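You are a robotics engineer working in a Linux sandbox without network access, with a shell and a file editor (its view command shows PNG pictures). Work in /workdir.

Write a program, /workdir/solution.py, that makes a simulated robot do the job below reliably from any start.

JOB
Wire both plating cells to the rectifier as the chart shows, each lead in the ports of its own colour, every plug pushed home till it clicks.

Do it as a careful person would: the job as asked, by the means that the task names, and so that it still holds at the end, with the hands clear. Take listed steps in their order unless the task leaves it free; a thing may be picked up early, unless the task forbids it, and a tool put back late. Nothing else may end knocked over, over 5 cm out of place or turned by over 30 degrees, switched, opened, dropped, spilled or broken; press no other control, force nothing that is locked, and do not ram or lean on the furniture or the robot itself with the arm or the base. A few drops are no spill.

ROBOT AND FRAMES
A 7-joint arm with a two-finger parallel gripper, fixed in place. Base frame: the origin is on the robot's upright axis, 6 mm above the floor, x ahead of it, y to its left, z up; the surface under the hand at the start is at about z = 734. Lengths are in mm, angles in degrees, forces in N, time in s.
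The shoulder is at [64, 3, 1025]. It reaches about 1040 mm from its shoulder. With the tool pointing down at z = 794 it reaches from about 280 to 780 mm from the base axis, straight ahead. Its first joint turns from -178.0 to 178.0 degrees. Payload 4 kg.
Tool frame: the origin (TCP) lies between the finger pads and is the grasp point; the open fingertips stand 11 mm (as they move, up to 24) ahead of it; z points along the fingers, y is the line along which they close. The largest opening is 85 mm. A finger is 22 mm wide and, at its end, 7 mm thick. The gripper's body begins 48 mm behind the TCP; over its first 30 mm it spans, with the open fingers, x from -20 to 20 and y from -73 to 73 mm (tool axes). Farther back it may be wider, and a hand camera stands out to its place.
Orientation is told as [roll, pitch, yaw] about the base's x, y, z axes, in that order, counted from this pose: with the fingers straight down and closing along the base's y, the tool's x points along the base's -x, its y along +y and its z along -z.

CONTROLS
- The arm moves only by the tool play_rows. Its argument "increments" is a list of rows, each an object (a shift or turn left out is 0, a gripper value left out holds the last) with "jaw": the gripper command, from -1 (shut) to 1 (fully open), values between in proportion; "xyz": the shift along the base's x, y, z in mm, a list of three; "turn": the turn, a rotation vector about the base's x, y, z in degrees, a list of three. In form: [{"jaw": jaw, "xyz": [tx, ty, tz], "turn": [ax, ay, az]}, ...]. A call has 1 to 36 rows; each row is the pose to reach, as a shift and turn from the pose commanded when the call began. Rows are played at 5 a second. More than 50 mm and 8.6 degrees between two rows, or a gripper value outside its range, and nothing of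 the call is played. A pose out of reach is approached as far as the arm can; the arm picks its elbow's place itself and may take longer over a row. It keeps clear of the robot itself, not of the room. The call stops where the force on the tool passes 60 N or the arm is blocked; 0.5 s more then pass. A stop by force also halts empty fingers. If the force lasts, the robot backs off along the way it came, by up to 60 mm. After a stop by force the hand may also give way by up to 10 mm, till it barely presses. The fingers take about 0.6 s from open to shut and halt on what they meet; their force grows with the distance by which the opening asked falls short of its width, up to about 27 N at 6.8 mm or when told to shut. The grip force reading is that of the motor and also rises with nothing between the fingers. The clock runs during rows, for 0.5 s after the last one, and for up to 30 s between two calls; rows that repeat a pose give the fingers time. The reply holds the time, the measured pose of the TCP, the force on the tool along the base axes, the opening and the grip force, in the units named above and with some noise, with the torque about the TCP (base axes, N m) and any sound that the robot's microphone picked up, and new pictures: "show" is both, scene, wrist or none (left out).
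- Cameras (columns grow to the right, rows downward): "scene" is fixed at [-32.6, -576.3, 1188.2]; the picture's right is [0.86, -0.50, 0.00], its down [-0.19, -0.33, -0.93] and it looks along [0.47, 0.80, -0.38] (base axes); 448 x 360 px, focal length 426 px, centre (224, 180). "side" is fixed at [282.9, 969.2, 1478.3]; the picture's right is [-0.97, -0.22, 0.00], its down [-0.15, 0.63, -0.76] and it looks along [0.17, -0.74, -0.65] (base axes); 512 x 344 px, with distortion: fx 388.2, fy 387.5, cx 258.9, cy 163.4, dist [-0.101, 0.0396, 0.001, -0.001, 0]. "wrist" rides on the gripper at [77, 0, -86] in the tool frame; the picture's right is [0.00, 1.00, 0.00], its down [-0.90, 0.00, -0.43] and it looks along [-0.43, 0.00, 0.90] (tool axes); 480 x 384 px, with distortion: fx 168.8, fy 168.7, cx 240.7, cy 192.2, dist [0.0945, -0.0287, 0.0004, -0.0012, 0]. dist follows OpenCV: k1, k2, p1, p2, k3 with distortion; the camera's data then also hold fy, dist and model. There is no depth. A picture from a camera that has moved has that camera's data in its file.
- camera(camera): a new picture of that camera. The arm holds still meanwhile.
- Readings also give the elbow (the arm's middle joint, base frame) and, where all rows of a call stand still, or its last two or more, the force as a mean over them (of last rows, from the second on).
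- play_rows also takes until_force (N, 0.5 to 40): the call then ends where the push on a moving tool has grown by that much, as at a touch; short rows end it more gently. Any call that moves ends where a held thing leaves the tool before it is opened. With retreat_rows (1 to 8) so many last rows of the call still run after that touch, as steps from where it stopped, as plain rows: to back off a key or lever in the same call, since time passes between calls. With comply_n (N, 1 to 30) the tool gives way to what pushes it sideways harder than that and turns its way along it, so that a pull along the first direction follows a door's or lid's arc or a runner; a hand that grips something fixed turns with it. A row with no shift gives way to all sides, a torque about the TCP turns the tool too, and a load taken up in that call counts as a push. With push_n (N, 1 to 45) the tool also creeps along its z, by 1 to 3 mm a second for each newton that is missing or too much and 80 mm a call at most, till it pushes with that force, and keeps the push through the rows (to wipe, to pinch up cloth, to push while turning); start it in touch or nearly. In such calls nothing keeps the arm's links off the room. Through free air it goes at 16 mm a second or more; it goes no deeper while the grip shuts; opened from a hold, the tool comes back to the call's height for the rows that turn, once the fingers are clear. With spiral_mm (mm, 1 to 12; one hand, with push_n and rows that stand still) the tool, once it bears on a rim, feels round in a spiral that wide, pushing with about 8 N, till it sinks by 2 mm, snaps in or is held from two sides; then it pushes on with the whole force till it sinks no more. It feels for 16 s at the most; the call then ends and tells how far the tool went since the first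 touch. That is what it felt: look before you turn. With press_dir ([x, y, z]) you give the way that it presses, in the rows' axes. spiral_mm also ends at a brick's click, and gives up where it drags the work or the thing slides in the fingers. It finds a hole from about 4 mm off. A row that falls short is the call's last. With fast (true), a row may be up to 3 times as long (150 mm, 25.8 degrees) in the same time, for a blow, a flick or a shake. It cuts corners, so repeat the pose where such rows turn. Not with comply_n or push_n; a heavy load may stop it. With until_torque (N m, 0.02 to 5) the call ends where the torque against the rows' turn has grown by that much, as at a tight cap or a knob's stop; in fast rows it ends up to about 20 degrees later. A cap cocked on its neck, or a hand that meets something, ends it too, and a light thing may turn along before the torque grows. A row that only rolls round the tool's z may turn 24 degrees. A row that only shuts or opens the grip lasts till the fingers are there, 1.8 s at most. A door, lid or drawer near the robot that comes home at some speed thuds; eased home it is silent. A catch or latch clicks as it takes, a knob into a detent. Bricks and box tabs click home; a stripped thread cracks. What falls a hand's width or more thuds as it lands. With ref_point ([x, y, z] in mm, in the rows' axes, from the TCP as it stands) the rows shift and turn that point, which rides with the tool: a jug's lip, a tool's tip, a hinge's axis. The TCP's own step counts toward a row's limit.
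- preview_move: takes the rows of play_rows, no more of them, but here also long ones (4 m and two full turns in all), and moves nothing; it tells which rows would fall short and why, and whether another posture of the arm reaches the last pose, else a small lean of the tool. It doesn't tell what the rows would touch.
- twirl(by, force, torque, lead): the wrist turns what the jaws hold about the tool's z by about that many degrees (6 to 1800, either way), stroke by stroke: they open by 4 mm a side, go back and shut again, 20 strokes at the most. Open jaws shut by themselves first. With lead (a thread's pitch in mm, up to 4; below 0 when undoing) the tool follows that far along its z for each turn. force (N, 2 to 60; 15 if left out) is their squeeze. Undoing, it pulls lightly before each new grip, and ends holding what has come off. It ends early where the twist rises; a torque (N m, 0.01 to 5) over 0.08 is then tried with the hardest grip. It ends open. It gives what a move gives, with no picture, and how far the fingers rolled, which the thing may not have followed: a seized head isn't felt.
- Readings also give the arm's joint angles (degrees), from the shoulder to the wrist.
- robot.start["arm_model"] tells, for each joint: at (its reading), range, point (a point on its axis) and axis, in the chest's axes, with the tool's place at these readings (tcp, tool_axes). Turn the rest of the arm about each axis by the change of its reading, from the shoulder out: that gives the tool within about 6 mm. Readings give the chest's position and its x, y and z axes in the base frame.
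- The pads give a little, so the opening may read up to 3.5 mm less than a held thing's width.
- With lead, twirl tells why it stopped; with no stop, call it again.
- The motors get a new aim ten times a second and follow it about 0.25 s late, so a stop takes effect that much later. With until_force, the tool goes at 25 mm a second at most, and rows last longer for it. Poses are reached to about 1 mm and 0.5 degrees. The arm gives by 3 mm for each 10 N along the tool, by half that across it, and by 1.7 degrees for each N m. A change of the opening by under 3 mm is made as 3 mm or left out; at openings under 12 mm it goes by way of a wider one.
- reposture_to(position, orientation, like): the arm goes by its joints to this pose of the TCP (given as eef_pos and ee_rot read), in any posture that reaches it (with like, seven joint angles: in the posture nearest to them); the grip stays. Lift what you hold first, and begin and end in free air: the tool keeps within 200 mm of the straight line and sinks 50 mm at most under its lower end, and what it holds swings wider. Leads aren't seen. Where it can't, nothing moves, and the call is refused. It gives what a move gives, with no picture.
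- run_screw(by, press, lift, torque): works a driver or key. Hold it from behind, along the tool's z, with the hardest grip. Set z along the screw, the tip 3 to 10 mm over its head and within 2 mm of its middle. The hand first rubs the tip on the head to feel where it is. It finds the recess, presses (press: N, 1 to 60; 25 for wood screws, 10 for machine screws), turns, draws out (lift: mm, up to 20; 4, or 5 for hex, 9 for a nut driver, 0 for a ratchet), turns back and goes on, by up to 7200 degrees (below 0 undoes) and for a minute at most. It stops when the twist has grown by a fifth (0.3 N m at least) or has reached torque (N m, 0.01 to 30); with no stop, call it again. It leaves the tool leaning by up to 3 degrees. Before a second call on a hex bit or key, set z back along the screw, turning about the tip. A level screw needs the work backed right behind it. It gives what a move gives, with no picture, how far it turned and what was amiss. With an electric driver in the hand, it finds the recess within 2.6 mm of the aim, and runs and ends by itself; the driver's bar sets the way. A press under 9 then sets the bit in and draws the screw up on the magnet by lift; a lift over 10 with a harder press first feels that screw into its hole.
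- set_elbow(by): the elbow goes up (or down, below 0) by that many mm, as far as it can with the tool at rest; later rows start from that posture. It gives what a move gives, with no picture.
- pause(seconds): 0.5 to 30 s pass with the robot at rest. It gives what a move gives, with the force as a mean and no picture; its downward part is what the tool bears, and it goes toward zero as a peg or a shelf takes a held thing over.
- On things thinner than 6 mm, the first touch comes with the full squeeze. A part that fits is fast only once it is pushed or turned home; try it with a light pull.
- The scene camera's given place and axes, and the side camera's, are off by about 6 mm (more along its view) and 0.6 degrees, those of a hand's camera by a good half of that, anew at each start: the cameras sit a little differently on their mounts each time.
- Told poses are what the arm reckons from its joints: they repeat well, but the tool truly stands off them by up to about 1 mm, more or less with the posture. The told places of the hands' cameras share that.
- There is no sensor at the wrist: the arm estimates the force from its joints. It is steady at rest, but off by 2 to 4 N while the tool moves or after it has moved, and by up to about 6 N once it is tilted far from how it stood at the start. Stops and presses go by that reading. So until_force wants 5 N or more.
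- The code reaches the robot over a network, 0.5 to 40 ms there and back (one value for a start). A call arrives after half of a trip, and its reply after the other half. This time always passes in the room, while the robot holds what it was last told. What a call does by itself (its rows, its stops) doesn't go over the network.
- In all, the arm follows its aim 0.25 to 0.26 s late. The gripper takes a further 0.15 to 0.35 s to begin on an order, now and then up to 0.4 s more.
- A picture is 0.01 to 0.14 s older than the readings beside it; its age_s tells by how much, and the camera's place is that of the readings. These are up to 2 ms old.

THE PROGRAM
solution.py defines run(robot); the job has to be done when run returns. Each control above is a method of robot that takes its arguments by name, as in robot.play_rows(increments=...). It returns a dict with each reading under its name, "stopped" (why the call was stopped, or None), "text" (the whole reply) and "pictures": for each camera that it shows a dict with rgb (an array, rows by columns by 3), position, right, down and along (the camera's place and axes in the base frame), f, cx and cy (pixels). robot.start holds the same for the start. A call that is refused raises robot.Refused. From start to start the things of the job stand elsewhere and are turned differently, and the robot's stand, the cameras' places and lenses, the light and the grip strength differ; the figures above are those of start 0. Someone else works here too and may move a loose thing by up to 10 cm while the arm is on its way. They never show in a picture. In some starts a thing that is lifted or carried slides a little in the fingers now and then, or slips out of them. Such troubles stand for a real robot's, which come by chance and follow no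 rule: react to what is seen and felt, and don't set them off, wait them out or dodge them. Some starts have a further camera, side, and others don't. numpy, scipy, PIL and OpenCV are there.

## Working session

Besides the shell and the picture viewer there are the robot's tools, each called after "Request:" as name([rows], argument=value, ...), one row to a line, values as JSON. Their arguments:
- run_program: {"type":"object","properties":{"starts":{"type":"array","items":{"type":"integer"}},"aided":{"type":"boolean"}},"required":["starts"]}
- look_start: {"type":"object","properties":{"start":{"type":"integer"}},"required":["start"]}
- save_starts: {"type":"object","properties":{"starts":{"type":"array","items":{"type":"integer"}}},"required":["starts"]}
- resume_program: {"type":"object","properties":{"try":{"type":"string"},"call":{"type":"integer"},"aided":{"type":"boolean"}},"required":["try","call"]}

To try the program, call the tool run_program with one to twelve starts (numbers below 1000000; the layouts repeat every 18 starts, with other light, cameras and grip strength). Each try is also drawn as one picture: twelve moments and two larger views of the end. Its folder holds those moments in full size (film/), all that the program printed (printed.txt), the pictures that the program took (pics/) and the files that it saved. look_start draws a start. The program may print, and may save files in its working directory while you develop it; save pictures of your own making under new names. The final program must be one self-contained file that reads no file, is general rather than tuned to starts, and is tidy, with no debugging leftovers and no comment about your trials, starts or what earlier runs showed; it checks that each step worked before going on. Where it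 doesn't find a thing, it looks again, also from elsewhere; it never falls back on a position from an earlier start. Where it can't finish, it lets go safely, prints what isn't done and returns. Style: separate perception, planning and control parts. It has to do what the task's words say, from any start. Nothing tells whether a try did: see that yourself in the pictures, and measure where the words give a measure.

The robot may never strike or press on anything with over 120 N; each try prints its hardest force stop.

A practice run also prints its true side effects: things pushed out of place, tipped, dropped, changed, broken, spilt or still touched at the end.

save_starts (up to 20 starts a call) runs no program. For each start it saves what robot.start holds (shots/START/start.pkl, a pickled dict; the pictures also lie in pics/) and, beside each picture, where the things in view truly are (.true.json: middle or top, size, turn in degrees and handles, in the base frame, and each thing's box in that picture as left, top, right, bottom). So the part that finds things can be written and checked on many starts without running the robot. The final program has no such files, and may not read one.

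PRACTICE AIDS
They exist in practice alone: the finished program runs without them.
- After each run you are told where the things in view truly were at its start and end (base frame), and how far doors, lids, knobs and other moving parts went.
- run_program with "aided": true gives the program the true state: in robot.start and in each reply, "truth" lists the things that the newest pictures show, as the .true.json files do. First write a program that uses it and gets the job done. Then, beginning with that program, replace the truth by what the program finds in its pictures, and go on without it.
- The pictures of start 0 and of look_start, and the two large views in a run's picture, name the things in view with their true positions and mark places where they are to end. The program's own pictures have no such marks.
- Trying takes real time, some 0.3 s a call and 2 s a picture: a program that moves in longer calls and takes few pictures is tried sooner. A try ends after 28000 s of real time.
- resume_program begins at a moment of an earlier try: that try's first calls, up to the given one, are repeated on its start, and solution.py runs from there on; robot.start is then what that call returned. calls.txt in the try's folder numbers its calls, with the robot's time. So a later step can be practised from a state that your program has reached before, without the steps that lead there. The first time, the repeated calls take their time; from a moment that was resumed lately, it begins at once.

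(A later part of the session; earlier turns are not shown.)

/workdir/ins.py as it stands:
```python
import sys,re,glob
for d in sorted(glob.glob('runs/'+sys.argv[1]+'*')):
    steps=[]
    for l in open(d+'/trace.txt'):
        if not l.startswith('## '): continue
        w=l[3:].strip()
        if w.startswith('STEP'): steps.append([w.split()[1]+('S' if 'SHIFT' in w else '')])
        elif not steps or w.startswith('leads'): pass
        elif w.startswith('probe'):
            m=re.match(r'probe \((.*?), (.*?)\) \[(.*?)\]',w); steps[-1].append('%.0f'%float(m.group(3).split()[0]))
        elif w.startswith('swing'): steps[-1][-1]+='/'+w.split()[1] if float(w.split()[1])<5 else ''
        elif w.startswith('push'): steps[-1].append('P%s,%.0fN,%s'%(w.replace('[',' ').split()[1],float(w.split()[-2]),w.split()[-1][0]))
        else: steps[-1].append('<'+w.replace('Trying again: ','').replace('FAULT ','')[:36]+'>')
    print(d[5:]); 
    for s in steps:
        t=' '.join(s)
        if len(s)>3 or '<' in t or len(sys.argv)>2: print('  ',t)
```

Request:
run_program(starts=[80,81,82,83,84,88,103,121,107,97,102,94])

```text
start 80: the program ran to its end; ended at 1075 s after 593 calls; force stops 0; side effects: none; picture: runs/023_start80/film.png
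truly, at the start (base frame, mm): black lead middle [395.0, 387.0, 739.0]; black plug middle [516.0, 403.0, 743.0], turned -102.0 degrees; black plug middle [499.0, 324.0, 743.0], turned -102.0 degrees; yellow lead middle [295.0, 292.0, 739.0]; yellow plug middle [417.0, 298.0, 743.0], turned -106.0 degrees; yellow plug middle [395.0, 221.0, 743.0], turned -106.0 degrees; red lead middle [448.0, 136.0, 742.0]; red plug middle [570.0, 145.0, 743.0], turned -108.0 degrees; red plug middle [545.0, 69.0, 743.0], turned -108.0 degrees; yellow lead middle [341.0, 139.0, 739.0]; yellow plug middle [458.0, 174.0, 743.0], turned -93.0 degrees; yellow plug middle [454.0, 94.0, 743.0], turned -93.0 degrees; black lead middle [381.0, -40.0, 740.0]; black plug middle [499.0, -6.0, 743.0], turned -94.0 degrees; black plug middle [493.0, -86.0, 743.0], turned -94.0 degrees; red lead middle [288.0, -58.0, 739.0]
truly, at the end (base frame, mm): black lead middle [494.0, 309.0, 756.0]; black plug middle [552.0, 437.0, 776.0], turned -92.0 degrees; black plug middle [622.0, 200.0, 776.0], turned -92.0 degrees; yellow lead middle [482.0, 301.0, 756.0]; yellow plug middle [550.0, 393.0, 776.0], turned -92.0 degrees; yellow plug middle [624.0, 240.0, 776.0], turned -92.0 degrees; red lead middle [484.0, 239.0, 756.0]; red plug middle [548.0, 349.0, 776.0], turned -92.0 degrees; red plug middle [620.0, 160.0, 776.0], turned -92.0 degrees; yellow lead middle [468.0, -4.0, 756.0]; yellow plug middle [615.0, 20.0, 776.0], turned -92.0 degrees; yellow plug middle [530.0, -82.0, 776.0], turned -92.0 degrees; black lead middle [479.0, -38.0, 756.0]; black plug middle [616.0, 60.0, 776.0], turned -92.0 degrees; black plug middle [526.0, -170.0, 776.0], turned -92.0 degrees; red lead middle [480.0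, 4.0, 756.0]
594 Both cells are wired, and every plug clicked home.
steps 15 real 1748 cpu 261

start 81: the program ran to its end; ended at 1021 s after 589 calls; force stops 0; side effects: none; picture: runs/023_start81/film.png
truly, at the start (base frame, mm): black lead middle [75.0, 577.0, 752.0]; black plug middle [179.0, 641.0, 756.0], turned -78.0 degrees; black plug middle [196.0, 563.0, 756.0], turned -78.0 degrees; yellow lead middle [262.0, 407.0, 752.0]; yellow plug middle [348.0, 493.0, 756.0], turned -65.0 degrees; yellow plug middle [383.0, 420.0, 756.0], turned -65.0 degrees; red lead middle [382.0, 300.0, 752.0]; red plug middle [446.0, 403.0, 756.0], turned -51.0 degrees; red plug middle [497.0, 341.0, 756.0], turned -51.0 degrees; yellow lead middle [275.0, 193.0, 753.0]; yellow plug middle [342.0, 296.0, 756.0], turned -51.0 degrees; yellow plug middle [389.0, 232.0, 756.0], turned -47.0 degrees; black lead middle [352.0, 146.0, 753.0]; black plug middle [448.0, 219.0, 756.0], turned -74.0 degrees; black plug middle [476.0, 144.0, 756.0], turned -72.0 degrees; red lead middle [496.0, -43.0, 752.0]
truly, at the end (base frame, mm): black lead middle [291.0, 486.0, 776.0]; black plug middle [271.0, 626.0, 789.0], turned -58.0 degrees; black plug middle [460.0, 467.0, 789.0], turned -59.0 degrees; yellow lead middle [288.0, 474.0, 769.0]; yellow plug middle [293.0, 589.0, 789.0], turned -59.0 degrees; yellow plug middle [439.0, 502.0, 789.0], turned -59.0 degrees; red lead middle [324.0, 422.0, 769.0]; red plug middle [316.0, 551.0, 789.0], turned -58.0 degrees; red plug middle [480.0, 433.0, 789.0], turned -59.0 degrees; yellow lead middle [444.0, 211.0, 773.0]; yellow plug middle [553.0, 313.0, 789.0], turned -59.0 degrees; yellow plug middle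 [539.0, 181.0, 789.0], turned -59.0 degrees; black lead middle [470.0, 190.0, 773.0]; black plug middle [531.0, 347.0, 789.0], turned -59.0 degrees; black plug middle [584.0, 106.0, 789.0], turned -59.0 degrees; red lead middle [464.0, 228.0, 777.0]
590 Both cells are wired, and every plug clicked home.
steps 13 real 1649 cpu 212

start 82: the program ran to its end; ended at 990 s after 545 calls; force stops 0; side effects: none; picture: runs/023_start82/film.png
truly, at the start (base frame, mm): black lead middle [122.0, 603.0, 746.0]; black plug middle [149.0, 720.0, 750.0], turned -31.0 degrees; black plug middle [217.0, 682.0, 750.0], turned -37.0 degrees; yellow lead middle [154.0, 551.0, 749.0]; yellow plug middle [247.0, 621.0, 750.0], turned -75.0 degrees; yellow plug middle [279.0, 557.0, 750.0], turned -71.0 degrees; red lead middle [223.0, 495.0, 746.0]; red plug middle [339.0, 534.0, 750.0], turned -91.0 degrees; red plug middle [338.0, 454.0, 750.0], turned -90.0 degrees; yellow lead middle [358.0, 404.0, 746.0]; yellow plug middle [474.0, 444.0, 750.0], turned -91.0 degrees; yellow plug middle [472.0, 364.0, 750.0], turned -91.0 degrees; black lead middle [397.0, 171.0, 747.0]; black plug middle [457.0, 282.0, 750.0], turned -43.0 degrees; black plug middle [506.0, 217.0, 750.0], turned -47.0 degrees; red lead middle [475.0, 134.0, 746.0]
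truly, at the end (base frame, mm): black lead middle [301.0, 568.0, 767.0]; black plug middle [266.0, 706.0, 783.0], turned -54.0 degrees; black plug middle [470.0, 565.0, 783.0], turned -54.0 degrees; yellow lead middle [297.0, 556.0, 766.0]; yellow plug middle [293.0, 670.0, 783.0], turned -53.0 degrees; yellow plug middle [446.0, 597.0, 783.0], turned -54.0 degrees; red lead middle [335.0, 510.0, 762.0]; red plug middle [319.0, 634.0, 783.0], turned -53.0 degrees; red plug middle [493.0, 532.0, 783.0], turned -54.0 degrees; yellow lead middle [476.0, 310.0, 763.0]; yellow plug middle [576.0, 419.0, 783.0], turned -54.0 degrees; yellow plug middle [575.0, 287.0, 783.0], turned -54.0 degrees; black lead middle [507.0, 290.0, 763.0]; black plug middle [553.0, 452.0, 783.0], turned -54.0 degrees; black plug middle [627.0, 216.0, 783.0], turned -54.0 degrees; red lead middle [482.0, 323.0, 763.0]
546 Both cells are wired, and every plug clicked home.
steps 13 real 1563 cpu 220

start 83: the program ran to its end; ended at 1016 s after 556 calls; force stops 0; side effects: none; picture: runs/023_start83/film.png
truly, at the start (base frame, mm): black lead middle [141.0, 567.0, 734.0]; black plug middle [225.0, 655.0, 738.0], turned -63.0 degrees; black plug middle [261.0, 584.0, 738.0], turned -63.0 degrees; yellow lead middle [193.0, 437.0, 734.0]; yellow plug middle [271.0, 531.0, 738.0], turned -59.0 degrees; yellow plug middle [312.0, 462.0, 738.0], turned -59.0 degrees; red lead middle [298.0, 475.0, 734.0]; red plug middle [353.0, 584.0, 738.0], turned -46.0 degrees; red plug middle [409.0, 527.0, 738.0], turned -46.0 degrees; yellow lead middle [338.0, 356.0, 734.0]; yellow plug middle [391.0, 465.0, 738.0], turned -45.0 degrees; yellow plug middle [447.0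, 409.0, 738.0], turned -45.0 degrees; black lead middle [337.0, 213.0, 734.0]; black plug middle [439.0, 280.0, 738.0], turned -76.0 degrees; black plug middle [459.0, 202.0, 738.0], turned -76.0 degrees; red lead middle [482.0, 61.0, 734.0]
truly, at the end (base frame, mm): black lead middle [272.0, 574.0, 753.0]; black plug middle [233.0, 709.0, 771.0], turned -51.0 degrees; black plug middle [441.0, 577.0, 771.0], turned -52.0 degrees; yellow lead middle [269.0, 561.0, 752.0]; yellow plug middle [260.0, 675.0, 771.0], turned -51.0 degrees; yellow plug middle [416.0, 608.0, 771.0], turned -51.0 degrees; red lead middle [311.0, 517.0, 749.0]; red plug middle [288.0, 640.0, 771.0], turned -51.0 degrees; red plug middle [466.0, 545.0, 771.0], turned -51.0 degrees; yellow lead middle [458.0, 324.0, 751.0]; yellow plug middle [554.0, 436.0, 771.0], turned -51.0 degrees; yellow plug middle [558.0, 303.0, 771.0], turned -51.0 degrees; black lead middle [490.0, 303.0, 751.0]; black plug middle [529.0, 467.0, 771.0], turned -51.0 degrees; black plug middle [613.0, 235.0, 771.0], turned -52.0 degrees; red lead middle [463.0, 336.0, 751.0]
557 Both cells are wired, and every plug clicked home.
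steps 14 real 1630 cpu 243

start 84: the program ran to its end; ended at 1252 s after 677 calls; force stops 0; side effects: none; picture: runs/023_start84/film.png
truly, at the start (base frame, mm): black lead middle [418.0, 555.0, 736.0]; black plug middle [528.0, 606.0, 740.0], turned -84.0 degrees; black plug middle [537.0, 527.0, 740.0], turned -84.0 degrees; yellow lead middle [248.0, 188.0, 735.0]; yellow plug middle [335.0, 273.0, 740.0], turned -65.0 degrees; yellow plug middle [370.0, 201.0, 740.0], turned -65.0 degrees; red lead middle [390.0, 230.0, 737.0]; red plug middle [498.0, 291.0, 740.0], turned -83.0 degrees; red plug middle [509.0, 212.0, 740.0], turned -83.0 degrees; yellow lead middle [443.0, 106.0, 736.0]; yellow plug middle [564.0, 119.0, 740.0], turned -103.0 degrees; yellow plug middle [546.0, 41.0, 740.0], turned -103.0 degrees; black lead middle [395.0, -63.0, 736.0]; black plug middle [509.0, -20.0, 740.0], turned -89.0 degrees; black plug middle [511.0, -100.0, 740.0], turned -89.0 degrees; red lead middle [378.0, -247.0, 736.0]
truly, at the end (base frame, mm): black lead middle [495.0, 314.0, 770.0]; black plug middle [486.0, 440.0, 773.0], turned -83.0 degrees; black plug middle [593.0, 217.0, 772.0], turned -82.0 degrees; yellow lead middle [440.0, 294.0, 752.0]; yellow plug middle [492.0, 396.0, 772.0], turned -83.0 degrees; yellow plug middle [589.0, 257.0, 772.0], turned -83.0 degrees; red lead middle [451.0, 232.0, 753.0]; red plug middle [497.0, 353.0, 773.0], turned -83.0 degrees; red plug middle [598.0, 177.0, 772.0], turned -84.0 degrees; yellow lead middle [473.0, -7.0, 752.0]; yellow plug middle [614.0, 38.0, 772.0], turned -83.0 degrees; yellow plug middle [547.0, -76.0, 772.0], turned -83.0 degrees; black lead middle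 [489.0, -42.0, 752.0]; black plug middle [609.0, 77.0, 773.0], turned -82.0 degrees; black plug middle [557.0, -164.0, 772.0], turned -84.0 degrees; red lead middle [482.0, 0.0, 758.0]
571 Trying again: the lead could not be moved: stopped in row 7: the force on the tool changed by as much as was asked.
595 Trying again: the lead could not be moved: stopped in row 7: the force on the tool changed by as much as was asked.
619 Trying again: the lead could not be moved: stopped in row 7: the force on the tool changed by as much as was asked.
678 Both cells are wired, and every plug clicked home.
steps 19 real 1951 cpu 273

start 88: the program ran to its end; ended at 1590 s after 864 calls; force stops 0; side effects: none; picture: runs/023_start88/film.png
truly, at the start (base frame, mm): black lead middle [201.0, 605.0, 748.0]; black plug middle [242.0, 720.0, 752.0], turned -39.0 degrees; black plug middle [304.0, 670.0, 752.0], turned -39.0 degrees; yellow lead middle [377.0, 416.0, 748.0]; yellow plug middle [449.0, 515.0, 752.0], turned -54.0 degrees; yellow plug middle [494.0, 448.0, 752.0], turned -56.0 degrees; red lead middle [276.0, 383.0, 748.0]; red plug middle [363.0, 469.0, 752.0], turned -64.0 degrees; red plug middle [397.0, 397.0, 752.0], turned -65.0 degrees; yellow lead middle [397.0, 281.0, 749.0]; yellow plug middle [481.0, 378.0, 752.0], turned -57.0 degrees; yellow plug middle [510.0, 303.0, 752.0], turned -57.0 degrees; black lead middle [410.0, 186.0, 749.0]; black plug middle [502.0, 246.0, 752.0], turned -83.0 degrees; black plug middle [540.0, 177.0, 752.0], turned -76.0 degrees; red lead middle [571.0, -61.0, 748.0]
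truly, at the end (base frame, mm): black lead middle [353.0, 493.0, 769.0]; black plug middle [328.0, 632.0, 785.0], turned -57.0 degrees; black plug middle [521.0, 478.0, 784.0], turned -58.0 degrees; yellow lead middle [348.0, 480.0, 767.0]; yellow plug middle [351.0, 595.0, 784.0], turned -57.0 degrees; yellow plug middle [499.0, 511.0, 784.0], turned -58.0 degrees; red lead middle [382.0, 434.0, 764.0]; red plug middle [375.0, 558.0, 784.0], turned -57.0 degrees; red plug middle [542.0, 444.0, 784.0], turned -58.0 degrees; yellow lead middle [514.0, 216.0, 765.0]; yellow plug middle [617.0, 326.0, 784.0], turned -57.0 degrees; yellow plug middle [607.0, 193.0, 784.0], turned -58.0 degrees; black lead middle [511.0, 103.0, 758.0]; black plug middle [572.0, 153.0, 753.0], turned -94.0 degrees; black plug middle [654.0, 119.0, 784.0], turned -58.0 degrees; red lead middle [492.0, 229.0, 757.0]
151 Trying again: the black plug is no longer where it was seen.
171 Trying again: the fingers came down on something.
189 Trying again: a black plug lies where it cannot be taken.
205 Trying again: a black plug lies where it cannot be taken.
284 Trying again: a black plug lies where it cannot be taken.
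300 Trying again: a black plug lies where it cannot be taken.
316 Trying again: a black plug lies where it cannot be taken.
615 Trying again: a black plug lies where it cannot be taken.
672 Trying again: a black plug lies where it cannot be taken.
688 Trying again: a black plug lies where it cannot be taken.
704 Trying again: a black plug lies where it cannot be taken.
720 Trying again: a black plug lies where it cannot be taken.
736 Trying again: a black plug lies where it cannot be taken.
752 Trying again: a black plug lies where it cannot be taken.
768 Trying again: a black plug lies where it cannot be taken.
784 Trying again: a black plug lies where it cannot be taken.
800 Trying again: a black plug lies where it cannot be taken.
816 Trying again: a black plug lies where it cannot be taken.
832 Trying again: a black plug lies where it cannot be taken.
848 Trying again: a black plug lies where it cannot be taken.
864 Trying again: a black plug lies where it cannot be taken.
864 Stopped: too many steps in a row failed.
865 Not done: the red port of the nickel cell is empty; the black port of the nickel channel is empty.
steps 34 real 2437 cpu 483

start 103: the program ran to its end; ended at 1098 s after 589 calls; force stops 0; side effects: none; picture: runs/023_start103/film.png
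truly, at the start (base frame, mm): black lead middle [471.0, 513.0, 750.0]; black plug middle [563.0, 593.0, 754.0], turned -68.0 degrees; black plug middle [592.0, 519.0, 754.0], turned -68.0 degrees; yellow lead middle [361.0, 354.0, 750.0]; yellow plug middle [479.0, 384.0, 754.0], turned -95.0 degrees; yellow plug middle [472.0, 305.0, 754.0], turned -95.0 degrees; red lead middle [351.0, 216.0, 750.0]; red plug middle [467.0, 253.0, 754.0], turned -91.0 degrees; red plug middle [466.0, 173.0, 754.0], turned -91.0 degrees; yellow lead middle [432.0, 114.0, 750.0]; yellow plug middle [540.0, 175.0, 754.0], turned -82.0 degrees; yellow plug middle [551.0, 96.0, 754.0], turned -82.0 degrees; black lead middle [433.0, 19.0, 750.0]; black plug middle [550.0, 52.0, 754.0], turned -93.0 degrees; black plug middle [545.0, -28.0, 754.0], turned -93.0 degrees; red lead middle [438.0, -139.0, 750.0]
truly, at the end (base frame, mm): black lead middle [532.0, 316.0, 780.0]; black plug middle [532.0, 443.0, 787.0], turned -82.0 degrees; black plug middle [639.0, 221.0, 787.0], turned -84.0 degrees; yellow lead middle [485.0, 296.0, 769.0]; yellow plug middle [537.0, 400.0, 787.0], turned -83.0 degrees; yellow plug middle [634.0, 260.0, 787.0], turned -83.0 degrees; red lead middle [495.0, 239.0, 767.0]; red plug middle [542.0, 356.0, 787.0], turned -83.0 degrees; red plug middle [644.0, 181.0, 787.0], turned -84.0 degrees; yellow lead middle [518.0, -11.0, 767.0]; yellow plug middle [660.0, 42.0, 787.0], turned -83.0 degrees; yellow plug middle [593.0, -73.0, 787.0], turned -83.0 degrees; black lead middle [536.0, -31.0, 772.0]; black plug middle [655.0, 81.0, 787.0], turned -83.0 degrees; black plug middle [604.0, -160.0, 787.0], turned -84.0 degrees; red lead middle [529.0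, 0.0, 770.0]
590 Both cells are wired, and every plug clicked home.
steps 15 real 1803 cpu 245

start 121: the program ran to its end; ended at 1205 s after 642 calls; force stops 0; side effects: none; picture: runs/023_start121/film.png
truly, at the start (base frame, mm): black lead middle [471.0, 513.0, 740.0]; black plug middle [563.0, 593.0, 744.0], turned -68.0 degrees; black plug middle [592.0, 519.0, 744.0], turned -68.0 degrees; yellow lead middle [361.0, 354.0, 740.0]; yellow plug middle [479.0, 384.0, 744.0], turned -95.0 degrees; yellow plug middle [472.0, 305.0, 744.0], turned -95.0 degrees; red lead middle [351.0, 216.0, 740.0]; red plug middle [467.0, 253.0, 744.0], turned -91.0 degrees; red plug middle [466.0, 173.0, 744.0], turned -91.0 degrees; yellow lead middle [432.0, 114.0, 740.0]; yellow plug middle [540.0, 175.0, 744.0], turned -82.0 degrees; yellow plug middle [551.0, 96.0, 744.0], turned -82.0 degrees; black lead middle [433.0, 19.0, 740.0]; black plug middle [550.0, 52.0, 744.0], turned -93.0 degrees; black plug middle [545.0, -28.0, 744.0], turned -93.0 degrees; red lead middle [438.0, -139.0, 740.0]
truly, at the end (base frame, mm): black lead middle [516.0, 310.0, 769.0]; black plug middle [532.0, 443.0, 777.0], turned -82.0 degrees; black plug middle [639.0, 221.0, 777.0], turned -83.0 degrees; yellow lead middle [514.0, 276.0, 761.0]; yellow plug middle [537.0, 400.0, 777.0], turned -83.0 degrees; yellow plug middle [634.0, 260.0, 776.0], turned -83.0 degrees; red lead middle [497.0, 236.0, 756.0]; red plug middle [542.0, 356.0, 776.0], turned -83.0 degrees; red plug middle [644.0, 181.0, 776.0], turned -83.0 degrees; yellow lead middle [519.0, -12.0, 756.0]; yellow plug middle [660.0, 42.0, 777.0], turned -83.0 degrees; yellow plug middle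 [593.0, -73.0, 776.0], turned -83.0 degrees; black lead middle [536.0, -31.0, 761.0]; black plug middle [656.0, 81.0, 776.0], turned -83.0 degrees; black plug middle [604.0, -160.0, 777.0], turned -83.0 degrees; red lead middle [529.0, 0.0, 759.0]
115 Trying again: the lead could not be moved: stopped in row 23: the held thing left the tool.
373 Trying again: the lead could not be moved: stopped in row 10: the held thing left the tool.
643 Both cells are wired, and every plug clicked home.
steps 17 real 1998 cpu 284

start 107: the program ran to its end; ended at 1467 s after 808 calls; force stops 0; side effects: none; picture: runs/023_start107/film.png
truly, at the start (base frame, mm): black lead middle [286.0, 429.0, 733.0]; black plug middle [407.0, 443.0, 737.0], turned -103.0 degrees; black plug middle [390.0, 365.0, 737.0], turned -103.0 degrees; yellow lead middle [323.0, 245.0, 733.0]; yellow plug middle [422.0, 316.0, 737.0], turned -73.0 degrees; yellow plug middle [445.0, 239.0, 737.0], turned -73.0 degrees; red lead middle [453.0, 172.0, 734.0]; red plug middle [552.0, 244.0, 737.0], turned -73.0 degrees; red plug middle [575.0, 167.0, 737.0], turned -73.0 degrees; yellow lead middle [386.0, 110.0, 733.0]; yellow plug middle [492.0, 170.0, 737.0], turned -80.0 degrees; yellow plug middle [506.0, 91.0, 737.0], turned -80.0 degrees; black lead middle [405.0, -39.0, 733.0]; black plug middle [504.0, 32.0, 737.0], turned -74.0 degrees; black plug middle [526.0, -45.0, 737.0], turned -74.0 degrees; red lead middle [454.0, -223.0, 733.0]
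truly, at the end (base frame, mm): black lead middle [483.0, 345.0, 756.0]; black plug middle [517.0, 485.0, 770.0], turned -82.0 degrees; black plug middle [628.0, 264.0, 770.0], turned -83.0 degrees; yellow lead middle [473.0, 338.0, 749.0]; yellow plug middle [523.0, 441.0, 770.0], turned -82.0 degrees; yellow plug middle [622.0, 304.0, 770.0], turned -82.0 degrees; red lead middle [484.0, 281.0, 750.0]; red plug middle [529.0, 398.0, 770.0], turned -82.0 degrees; red plug middle [633.0, 225.0, 770.0], turned -82.0 degrees; yellow lead middle [518.0, 53.0, 751.0]; yellow plug middle [652.0, 86.0, 770.0], turned -82.0 degrees; yellow plug middle [588.0, -30.0, 770.0], turned -82.0 degrees; black lead middle [529.0, 7.0, 753.0]; black plug middle [647.0, 125.0, 770.0], turned -82.0 degrees; black plug middle [600.0, -117.0, 770.0], turned -83.0 degrees; red lead middle [526.0, 42.0, 758.0]
345 Trying again: the plug did not click in the black port of the nickel cell.
591 Trying again: the fingers came down on something.
613 Trying again: the fingers came down on something.
635 Trying again: the fingers came down on something.
809 Both cells are wired, and every plug clicked home.
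steps 22 real 2219 cpu 322

start 97: the program ran to its end; ended at 1212 s after 632 calls; force stops 0; side effects: none; picture: runs/023_start97/film.png
truly, at the start (base frame, mm): black lead middle [351.0, 410.0, 735.0]; black plug middle [471.0, 434.0, 739.0], turned -98.0 degrees; black plug middle [460.0, 355.0, 739.0], turned -98.0 degrees; yellow lead middle [329.0, 250.0, 735.0]; yellow plug middle [437.0, 306.0, 739.0], turned -82.0 degrees; yellow plug middle [449.0, 227.0, 739.0], turned -82.0 degrees; red lead middle [440.0, 200.0, 735.0]; red plug middle [565.0, 235.0, 739.0], turned -115.0 degrees; red plug middle [531.0, 163.0, 739.0], turned -115.0 degrees; yellow lead middle [414.0, -13.0, 735.0]; yellow plug middle [511.0, 60.0, 739.0], turned -72.0 degrees; yellow plug middle [536.0, -16.0, 739.0], turned -72.0 degrees; black lead middle [383.0, -180.0, 735.0]; black plug middle [450.0, -78.0, 739.0], turned -53.0 degrees; black plug middle [499.0, -141.0, 739.0], turned -52.0 degrees; red lead middle [445.0, -329.0, 735.0]
truly, at the end (base frame, mm): black lead middle [507.0, 259.0, 754.0]; black plug middle [552.0, 393.0, 772.0], turned -86.0 degrees; black plug middle [646.0, 164.0, 772.0], turned -87.0 degrees; yellow lead middle [496.0, 252.0, 754.0]; yellow plug middle [555.0, 349.0, 772.0], turned -86.0 degrees; yellow plug middle [643.0, 204.0, 772.0], turned -87.0 degrees; red lead middle [517.0, 174.0, 751.0]; red plug middle [557.0, 305.0, 772.0], turned -86.0 degrees; red plug middle [648.0, 125.0, 772.0], turned -87.0 degrees; yellow lead middle [514.0, -50.0, 753.0]; yellow plug middle [656.0, -15.0, 772.0], turned -87.0 degrees; yellow plug middle [583.0, -126.0, 772.0], turned -86.0 degrees; black lead middle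 [526.0, -87.0, 756.0]; black plug middle [654.0, 24.0, 772.0], turned -86.0 degrees; black plug middle [588.0, -214.0, 772.0], turned -87.0 degrees; red lead middle [525.0, -41.0, 752.0]
633 Both cells are wired, and every plug clicked home.
steps 17 real 2029 cpu 291

start 102: the program ran to its end; ended at 2176 s after 1044 calls; force stops 0; side effects: none; picture: runs/023_start102/film.png
truly, at the start (base frame, mm): black lead middle [418.0, 555.0, 749.0]; black plug middle [528.0, 606.0, 752.0], turned -84.0 degrees; black plug middle [537.0, 527.0, 752.0], turned -84.0 degrees; yellow lead middle [248.0, 188.0, 748.0]; yellow plug middle [335.0, 273.0, 752.0], turned -65.0 degrees; yellow plug middle [370.0, 201.0, 752.0], turned -65.0 degrees; red lead middle [390.0, 230.0, 750.0]; red plug middle [498.0, 291.0, 752.0], turned -83.0 degrees; red plug middle [509.0, 212.0, 752.0], turned -83.0 degrees; yellow lead middle [443.0, 106.0, 749.0]; yellow plug middle [564.0, 119.0, 752.0], turned -103.0 degrees; yellow plug middle [546.0, 41.0, 752.0], turned -103.0 degrees; black lead middle [395.0, -63.0, 749.0]; black plug middle [509.0, -20.0, 752.0], turned -89.0 degrees; black plug middle [511.0, -100.0, 752.0], turned -89.0 degrees; red lead middle [378.0, -247.0, 749.0]
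truly, at the end (base frame, mm): black lead middle [499.0, 310.0, 781.0]; black plug middle [486.0, 439.0, 785.0], turned -82.0 degrees; black plug middle [593.0, 217.0, 785.0], turned -84.0 degrees; yellow lead middle [438.0, 297.0, 768.0]; yellow plug middle [492.0, 396.0, 785.0], turned -83.0 degrees; yellow plug middle [589.0, 257.0, 786.0], turned -84.0 degrees; red lead middle [451.0, 232.0, 766.0]; red plug middle [497.0, 353.0, 785.0], turned -83.0 degrees; red plug middle [598.0, 177.0, 785.0], turned -84.0 degrees; yellow lead middle [473.0, -7.0, 766.0]; yellow plug middle [614.0, 38.0, 785.0], turned -83.0 degrees; yellow plug middle [547.0, -76.0, 785.0], turned -83.0 degrees; black lead middle [489.0, -43.0, 765.0]; black plug middle [609.0, 77.0, 785.0], turned -82.0 degrees; black plug middle [557.0, -164.0, 785.0], turned -84.0 degrees; red lead middle [482.0, 0.0, 771.0]
240 Trying again: the lead could not be moved: stopped in row 24: the force on the tool changed by as much as was asked.
264 Trying again: the lead could not be moved: stopped in row 8: the force on the tool changed by as much as was asked.
313 Trying again: the lead could not be moved: stopped in row 7: the force on the tool changed by as much as was asked.
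335 Trying again: the fingers came down on something.
357 Trying again: the fingers came down on something.
381 Trying again: the lead could not be moved: stopped in row 11: the force on the tool changed by as much as was asked.
429 Trying again: the lead could not be moved: stopped in row 28: the force on the tool changed by as much as was asked.
451 Trying again: the fingers came down on something.
473 Trying again: the fingers came down on something.
495 Trying again: the fingers came down on something.
519 Trying again: the lead could not be moved: stopped in row 8: the force on the tool changed by as much as was asked.
543 Trying again: the lead could not be moved: stopped in row 9: the force on the tool changed by as much as was asked.
589 Trying again: the fingers came down on something.
1045 Both cells are wired, and every plug clicked home.
steps 35 real 3071 cpu 677

start 94: the program ran to its end; ended at 1280 s after 690 calls; force stops 0; side effects: none; picture: runs/023_start94/film.png
truly, at the start (base frame, mm): black lead middle [199.0, 438.0, 730.0]; black plug middle [307.0, 495.0, 739.0], turned -81.0 degrees; black plug middle [319.0, 416.0, 739.0], turned -81.0 degrees; yellow lead middle [460.0, 360.0, 735.0]; yellow plug middle [568.0, 416.0, 739.0], turned -82.0 degrees; yellow plug middle [580.0, 337.0, 739.0], turned -82.0 degrees; red lead middle [496.0, 286.0, 737.0]; red plug middle [598.0, 302.0, 739.0], turned -82.0 degrees; red plug middle [610.0, 223.0, 739.0], turned -82.0 degrees; yellow lead middle [409.0, 212.0, 735.0]; yellow plug middle [508.0, 283.0, 739.0], turned -73.0 degrees; yellow plug middle [531.0, 207.0, 739.0], turned -73.0 degrees; black lead middle [411.0, 65.0, 735.0]; black plug middle [525.0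, 110.0, 739.0], turned -88.0 degrees; black plug middle [528.0, 30.0, 739.0], turned -88.0 degrees; red lead middle [427.0, -128.0, 735.0]
truly, at the end (base frame, mm): black lead middle [464.0, 435.0, 758.0]; black plug middle [487.0, 575.0, 771.0], turned -77.0 degrees; black plug middle [618.0, 365.0, 771.0], turned -77.0 degrees; yellow lead middle [456.0, 429.0, 750.0]; yellow plug middle [498.0, 532.0, 771.0], turned -77.0 degrees; yellow plug middle [609.0, 404.0, 772.0], turned -77.0 degrees; red lead middle [473.0, 373.0, 751.0]; red plug middle [507.0, 489.0, 771.0], turned -76.0 degrees; red plug middle [628.0, 326.0, 771.0], turned -77.0 degrees; yellow lead middle [524.0, 131.0, 753.0]; yellow plug middle [659.0, 190.0, 771.0], turned -77.0 degrees; yellow plug middle [605.0, 68.0, 771.0], turned -77.0 degrees; black lead middle [544.0, 98.0, 752.0]; black plug middle [650.0, 228.0, 771.0], turned -77.0 degrees; black plug middle [625.0, -17.0, 771.0], turned -77.0 degrees; red lead middle [534.0, 138.0, 751.0]
302 Trying again: the pin did not find the yellow port of the nickel cell.
691 Both cells are wired, and every plug clicked home.
steps 16 real 2008 cpu 275
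```

```bash
cd /workdir && python ins.py 023 | sed 's/ <Both.*//' | cut -c1-150 | grep -vE "^ +[0-9]+ [0-9]+/[01]\.[0-9] P[0-9.]+,[0-9]+N,T$"; grep -h "^## swing.*True" runs/023*/trace.txt | awk '{print $3}' | sort -n | tail -3
```

```text
023_start102
   6S <the lead could not be moved: stopped>
   7S <the lead could not be moved: stopped>
   9S <the lead could not be moved: stopped>
   10S <the fingers came down on something.>
   11S <the fingers came down on something.>
   12S <the lead could not be moved: stopped>
   14S <the lead could not be moved: stopped>
   15S <the fingers came down on something.>
   16S <the fingers came down on something.>
   17S <the fingers came down on something.>
   18S <the lead could not be moved: stopped>
   19S <the lead could not be moved: stopped>
   21S <the fingers came down on something.>
023_start103
023_start107
   7 9/0.7 P4.1,29N,F/0.6 P6.9,28N,F <the plug did not click in the black >
   14 <the fingers came down on something.>
   15S <the fingers came down on something.>
   16 <the fingers came down on something.>
023_start121
   2 <the lead could not be moved: stopped>
   9S <the lead could not be moved: stopped>
   16 <DIP -8> 7/0.5 P6.2,21N,T
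023_start80
023_start81
   9 -1 -2 -1 -2 -2 -1 -2 -1 9/0.7 P4.6,23N,T
023_start82
023_start83
023_start84
   15S <the lead could not be moved: stopped>
   16S <the lead could not be moved: stopped>
   17S <the lead could not be moved: stopped>
023_start88
   1 8/0.8 P4.2,32N,F/0.4 P9.1,21N,T
   2 <the black plug is no longer where it>
   3S <the fingers came down on something.> <a black plug lies where it cannot be> <a black plug lies where it cannot be>
   7S <a black plug lies where it cannot be> <a black plug lies where it cannot be> <a black plug lies where it cannot be>
   18 9/0.8 P5.7,21N,T <a black plug lies where it cannot be>
   20 9/0.9 P5.8,24N,T <a black plug lies where it cannot be> <a black plug lies where it cannot be> <a black plug lies where it cannot be> <a black p
023_start94
   5 -2 -1 -1 -1 -1 -1 -1 -1 -1 <the pin did not find the yellow port>
023_start97
1.1
1.1
1.1
```

```bash
cd /workdir && ls && wc -l src/*.py && cat st.sh mk.sh && ./st.sh 023_start88 | head -80
```

```text
P.pkl
__pycache__
calib.pkl
dev.py
ed.py
exp
final_v1.py
first.pkl
held.py
ins.py
jt.py
layouts.py
mk.sh
mkres.py
mont.py
pics
runs
shots
sim.py
solution.py
src
src_v2
st.sh
start0
steps.py
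t1.py
t10.py
t11.py
t12.py
t13.py
t14.py
t15.py
t2.py
t20.pkl
t20.py
t20r.py
t21.pkl
t21.py
t22.py
t3.py
t4.py
t5.py
t6.py
t7.py
t8.py
t9.py
tr.sh
trans.pkl
trans.py
util.py
v
   20 src/00_head.py
  240 src/10_models.py
  105 src/20_view.py
  169 src/30_panels.py
  278 src/40_leads.py
   93 src/50_planning.py
   76 src/52_cords.py
  100 src/54_holds.py
   86 src/56_order.py
  133 src/58_shift.py
  112 src/60_arm.py
  203 src/65_hand.py
  183 src/70_job.py
 1798 total
#!/bin/sh
grep -E "^## (STEP|Trying|There|Laying|The )" /workdir/runs/$1/trace.txt | sed 's/^## STEP //; s/^## Trying again: /!! /' | cut -c1-62 | tr '\n' '|'; echo
#!/bin/sh
cd /workdir; cat src/*.py exp/harness.py > solution.py; echo "_MOST=${1:-22}" >> solution.py; python -m py_compile solution.py
0 b(-161,-193,-17)>-303L-230|1 y(-116,-71,28)>-215|2 b(-125,-184,29)>-70 g36/-4/1|!! the black plug is no longer where it was seen.|3 SHIFT b(-127,-185,31)k0(-149,-199,31)>(-135,-156,-45) g38/0/|!! the fingers came down on something.|!! a black plug lies where it cannot be taken.|!! a black plug lies where it cannot be taken.|6 y(-155,-35,43)>-110|7 SHIFT b(-117,-209,2)k6(-245,-192,20)>(-282,-218,+0) g0/0/0|!! a black plug lies where it cannot be taken.|!! a black plug lies where it cannot be taken.|!! a black plug lies where it cannot be taken.|11 SHIFT y(-57,139,3)k0(-83,137,3)>(-119,111,+0) g38/0/1|12 y(-89,113,-19)>260|13 SHIFT r(-161,89,-8)k0(-161,89,-8)>(-184,50,+0) g0/0/5|14 r(-153,147,-6)>216|15 y(-67,71,-28)>110|16 r(-178,48,-37)>30|17 b(-94,347,18)>70L-230 g36/-4/1|18 b(-184,321,80)>304|!! a black plug lies where it cannot be taken.|20 r(-159,-346,13)>-30L-230|!! a black plug lies where it cannot be taken.|!! a black plug lies where it cannot be taken.|!! a black plug lies where it cannot be taken.|!!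 a black plug lies where it cannot be taken.|!! a black plug lies where it cannot be taken.|!! a black plug lies where it cannot be taken.|!! a black plug lies where it cannot be taken.|!! a black plug lies where it cannot be taken.|!! a black plug lies where it cannot be taken.|!! a black plug lies where it cannot be taken.|!! a black plug lies where it cannot be taken.|!! a black plug lies where it cannot be taken.|!! a black plug lies where it cannot be taken.|
```

```bash
cd /workdir && cat src/58_shift.py
```

```text
# ---- Moving a plug into the open -----------------------------------------------------

@dataclass
class Hold:
    """The fingers on a lead's plug (link 0) or on a link of its cord, which swings round by the skew as they shut."""
    link: int
    grip: Grip
    pose: Pose
    skew: float
    cost: float


@dataclass
class Shift:
    """Take hold of a lead and lay its plug where it can be taken well."""
    plug: Plug
    hold: Hold
    way: list


def holds_at(spot, link, things):
    """All the ways to set the fingers on a spot of a lead."""
    heights, opening = ([0.3], 14.0) if link else ([1.2, 5.0], 22.0)
    for height, lean, skew, side in itertools.product(heights, (0, 12, 25, 38, -12, -25), (0, -25, 25), (0, 180)):
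        grip = Grip(lean, 0.0, height, opening + 0.3 * abs(skew))
        facing = Frame(spot.origin, wrap(spot.yaw + side + skew))
        cost = abs(lean) * (1.0 + height) / 300.0 + height / 40.0 + abs(skew) / 40.0 + abs(facing.yaw) / 600.0
        yield Hold(link, grip, grip.pose(facing), skew, cost + 0.3 * intrusion(grip, facing, things))


def holds(plug, link, leads, room):
    """The best hold on a link of the cord, or on each part of the plug, for the hand facing either way."""
    chain, things = chain_of(plug), things_around(plug, link, leads)
    if link:
        middle, direction = chain[link:link + 2].mean(), chain[link] - chain[link + 1]
        spots = [(Frame(np.array([middle.real, middle.imag, PLUG_HALF_WIDTH]), np.angle(direction, deg=True)),
                  1.5 + link / 8.0)]
    else:
        spots = [(Frame(plug.frame.outward([along, 0.0, 0.0]), plug.frame.yaw), (along / 20.0) ** 2)
                 for along in (0.0, -10.0, 10.0, -18.0, 18.0)]
    for spot, cost in spots:
        options = sorted(holds_at(spot, link, things), key=lambda hold: hold.cost)
        for facing_forward in (True, False):
            hold = next((hold for hold in options if (abs(wrap(hold.pose.yaw - spot.yaw)) < 90.0) == facing_forward
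                         and room.admits(hold.pose)), None)
            if hold:
                hold.cost += cost + 1.2 * room.bench.attempts_near(hold.pose.tcp)
                yield hold


def snagging(way, others):
    """How much the fingers would plough through other leads on their way along the bench."""
    track = np.array([pose.tcp for pose in way[0].steps_to(way[-1], 12.0, 360.0)])
    return sum((2.0 if other.port or other.partner.port else 1.0)
               * ramp(gaps_between(track, lead_outline(other)).min(), 22.0, 10.0) for other in others)


def shifts(plug, hold, leads, room):
    """(cost, shift) for the moves that can be made from a hold; a cord is only pulled, never pushed."""
    start, others = hold.pose, other_leads(plug, leads)
    by_body = hold.link == 0 and abs(plug.frame.inward(start.tcp + 20.0 * start.axes[:, 2])[0]) < 14.0
    lifted = by_body and not crossed(plug, things_around(plug, 0, leads), PLUG_TAIL)
    rise = (CARRY_HEIGHT - PLUG_HALF_WIDTH if lifted else 6.0 if hold.link else 2.0) * UP
    leash = CORD_LENGTH * (1.0 - hold.link / LINKS) - 40.0 if plug.partner.port else np.inf
    turns = (0, -45, 45, -90, 90, -135, 135) if by_body else (0, -45, 45) if hold.link < 4 else (0,)
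    dragging = sum(weaving(plug, other) for other in others)
    for distance, heading, turn in itertools.product((45, 85, 130, 185, 250), range(0, 360, 24), turns):
        end = Pose(start.tcp + distance * ahead(heading), start.yaw + turn, start.lean)
        pushed = hold.link and abs(wrap(heading - bearing(start.tcp - plug.tail))) > 55.0
        if not pushed and np.linalg.norm(end.tcp - plug.partner.tail) < leash and room.admits(end):
            way = [start, start.shifted(rise), end.shifted(rise), end.shifted((3.0 if hold.link else 1.0) * UP)]
            cost = hold.cost + (1.0 + 4.0 * dragging) * distance / 500.0 + abs(turn) / 400.0
            yield cost + (0.0 if lifted else snagging(way, others)), Shift(plug, hold, way)


def outcome(shift):
    """The plug as it will lie after a shift, and the cord's strain."""
    start = shift.way[0]
    return predict(shift.plug, shift.hold.link, [Pose(start.tcp, start.yaw - shift.hold.skew), shift.way[-1]])


def outcome_cost(shift, leads, room, coming):
    """How badly a shift leaves the lead, for itself and for the others; coming are leads as they are going to lie."""
    plug, (result, strain) = shift.plug, outcome(shift)
    others = other_leads(plug, leads)
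    loose = [end for other in others for end in (other, other.partner) if not end.port]
    cost = strain + 1.5 * coils(result) + 0.5 * sum(crowding(end, result) - crowding(end, plug) for end in loose)
    cost += 1.5 * (awkwardness(result, room) + self_crowding(result))
    cost += 1.5 * sum(crowding(result, other) for other in others + coming)
    if not plug.partner.port:
        cost += remoteness(result.partner) + 0.7 * sum(
            crowding(result.partner, other) - crowding(plug.partner, other) for other in others + coming)
    return cost


def plan_shift(plug, links, leads, room, coming, worth):
    """The best shift by one of those links that costs less than it is worth, or None."""
    found = sorted((hold for link in links for hold in holds(plug, link, leads, room)), key=lambda hold: hold.cost)
    options = [option for hold in found[:5] for option in shifts(plug, hold, leads, room)]
    best = None
    for cost, shift in sorted(options, key=lambda option: option[0]):
        if cost >= worth:
            break
        cost += outcome_cost(shift, leads, room, coming)
        if cost < worth and room.clearance_along(shift.way) > 3.0:
            best, worth = shift, cost
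    return best


def plan_step(leads, room):
    """What to do next: plug in, or first move a plug that is not free or is about to be covered."""
    order = plan_order(leads, room)
    if not order:
        raise Trouble("no lead was found for the empty ports")
    step, plug = order[0], order[0].plug
    if not step.grip:
        links = ([0] if plug.score > SURELY_SEEN else []) + [2, 3, 4, 6, 8, 10, 12]
        shift = plan_shift(plug, links, leads, room, [], np.inf)
        if not shift:
            room.bench.attempts.append(plug.place)
            raise Trouble(f"a {plug.colour} plug lies where it cannot be taken")
        return shift
    coming = [each.result for each in (step, *step.then)]
    for other in (end for lead in leads if plug not in lead for end in lead if not end.port):
        risk = min(crowding(other, result) for result in coming)
        if risk > 1.5 and free_grip(other, leads, room):
            shift = plan_shift(other, [0], leads, room, coming[-1:], risk)
            if shift:
                return shift
    step.draw_back = DRAW_BACK * crossed(plug, things_around(plug, 0, leads), 0.0)
    return step
```

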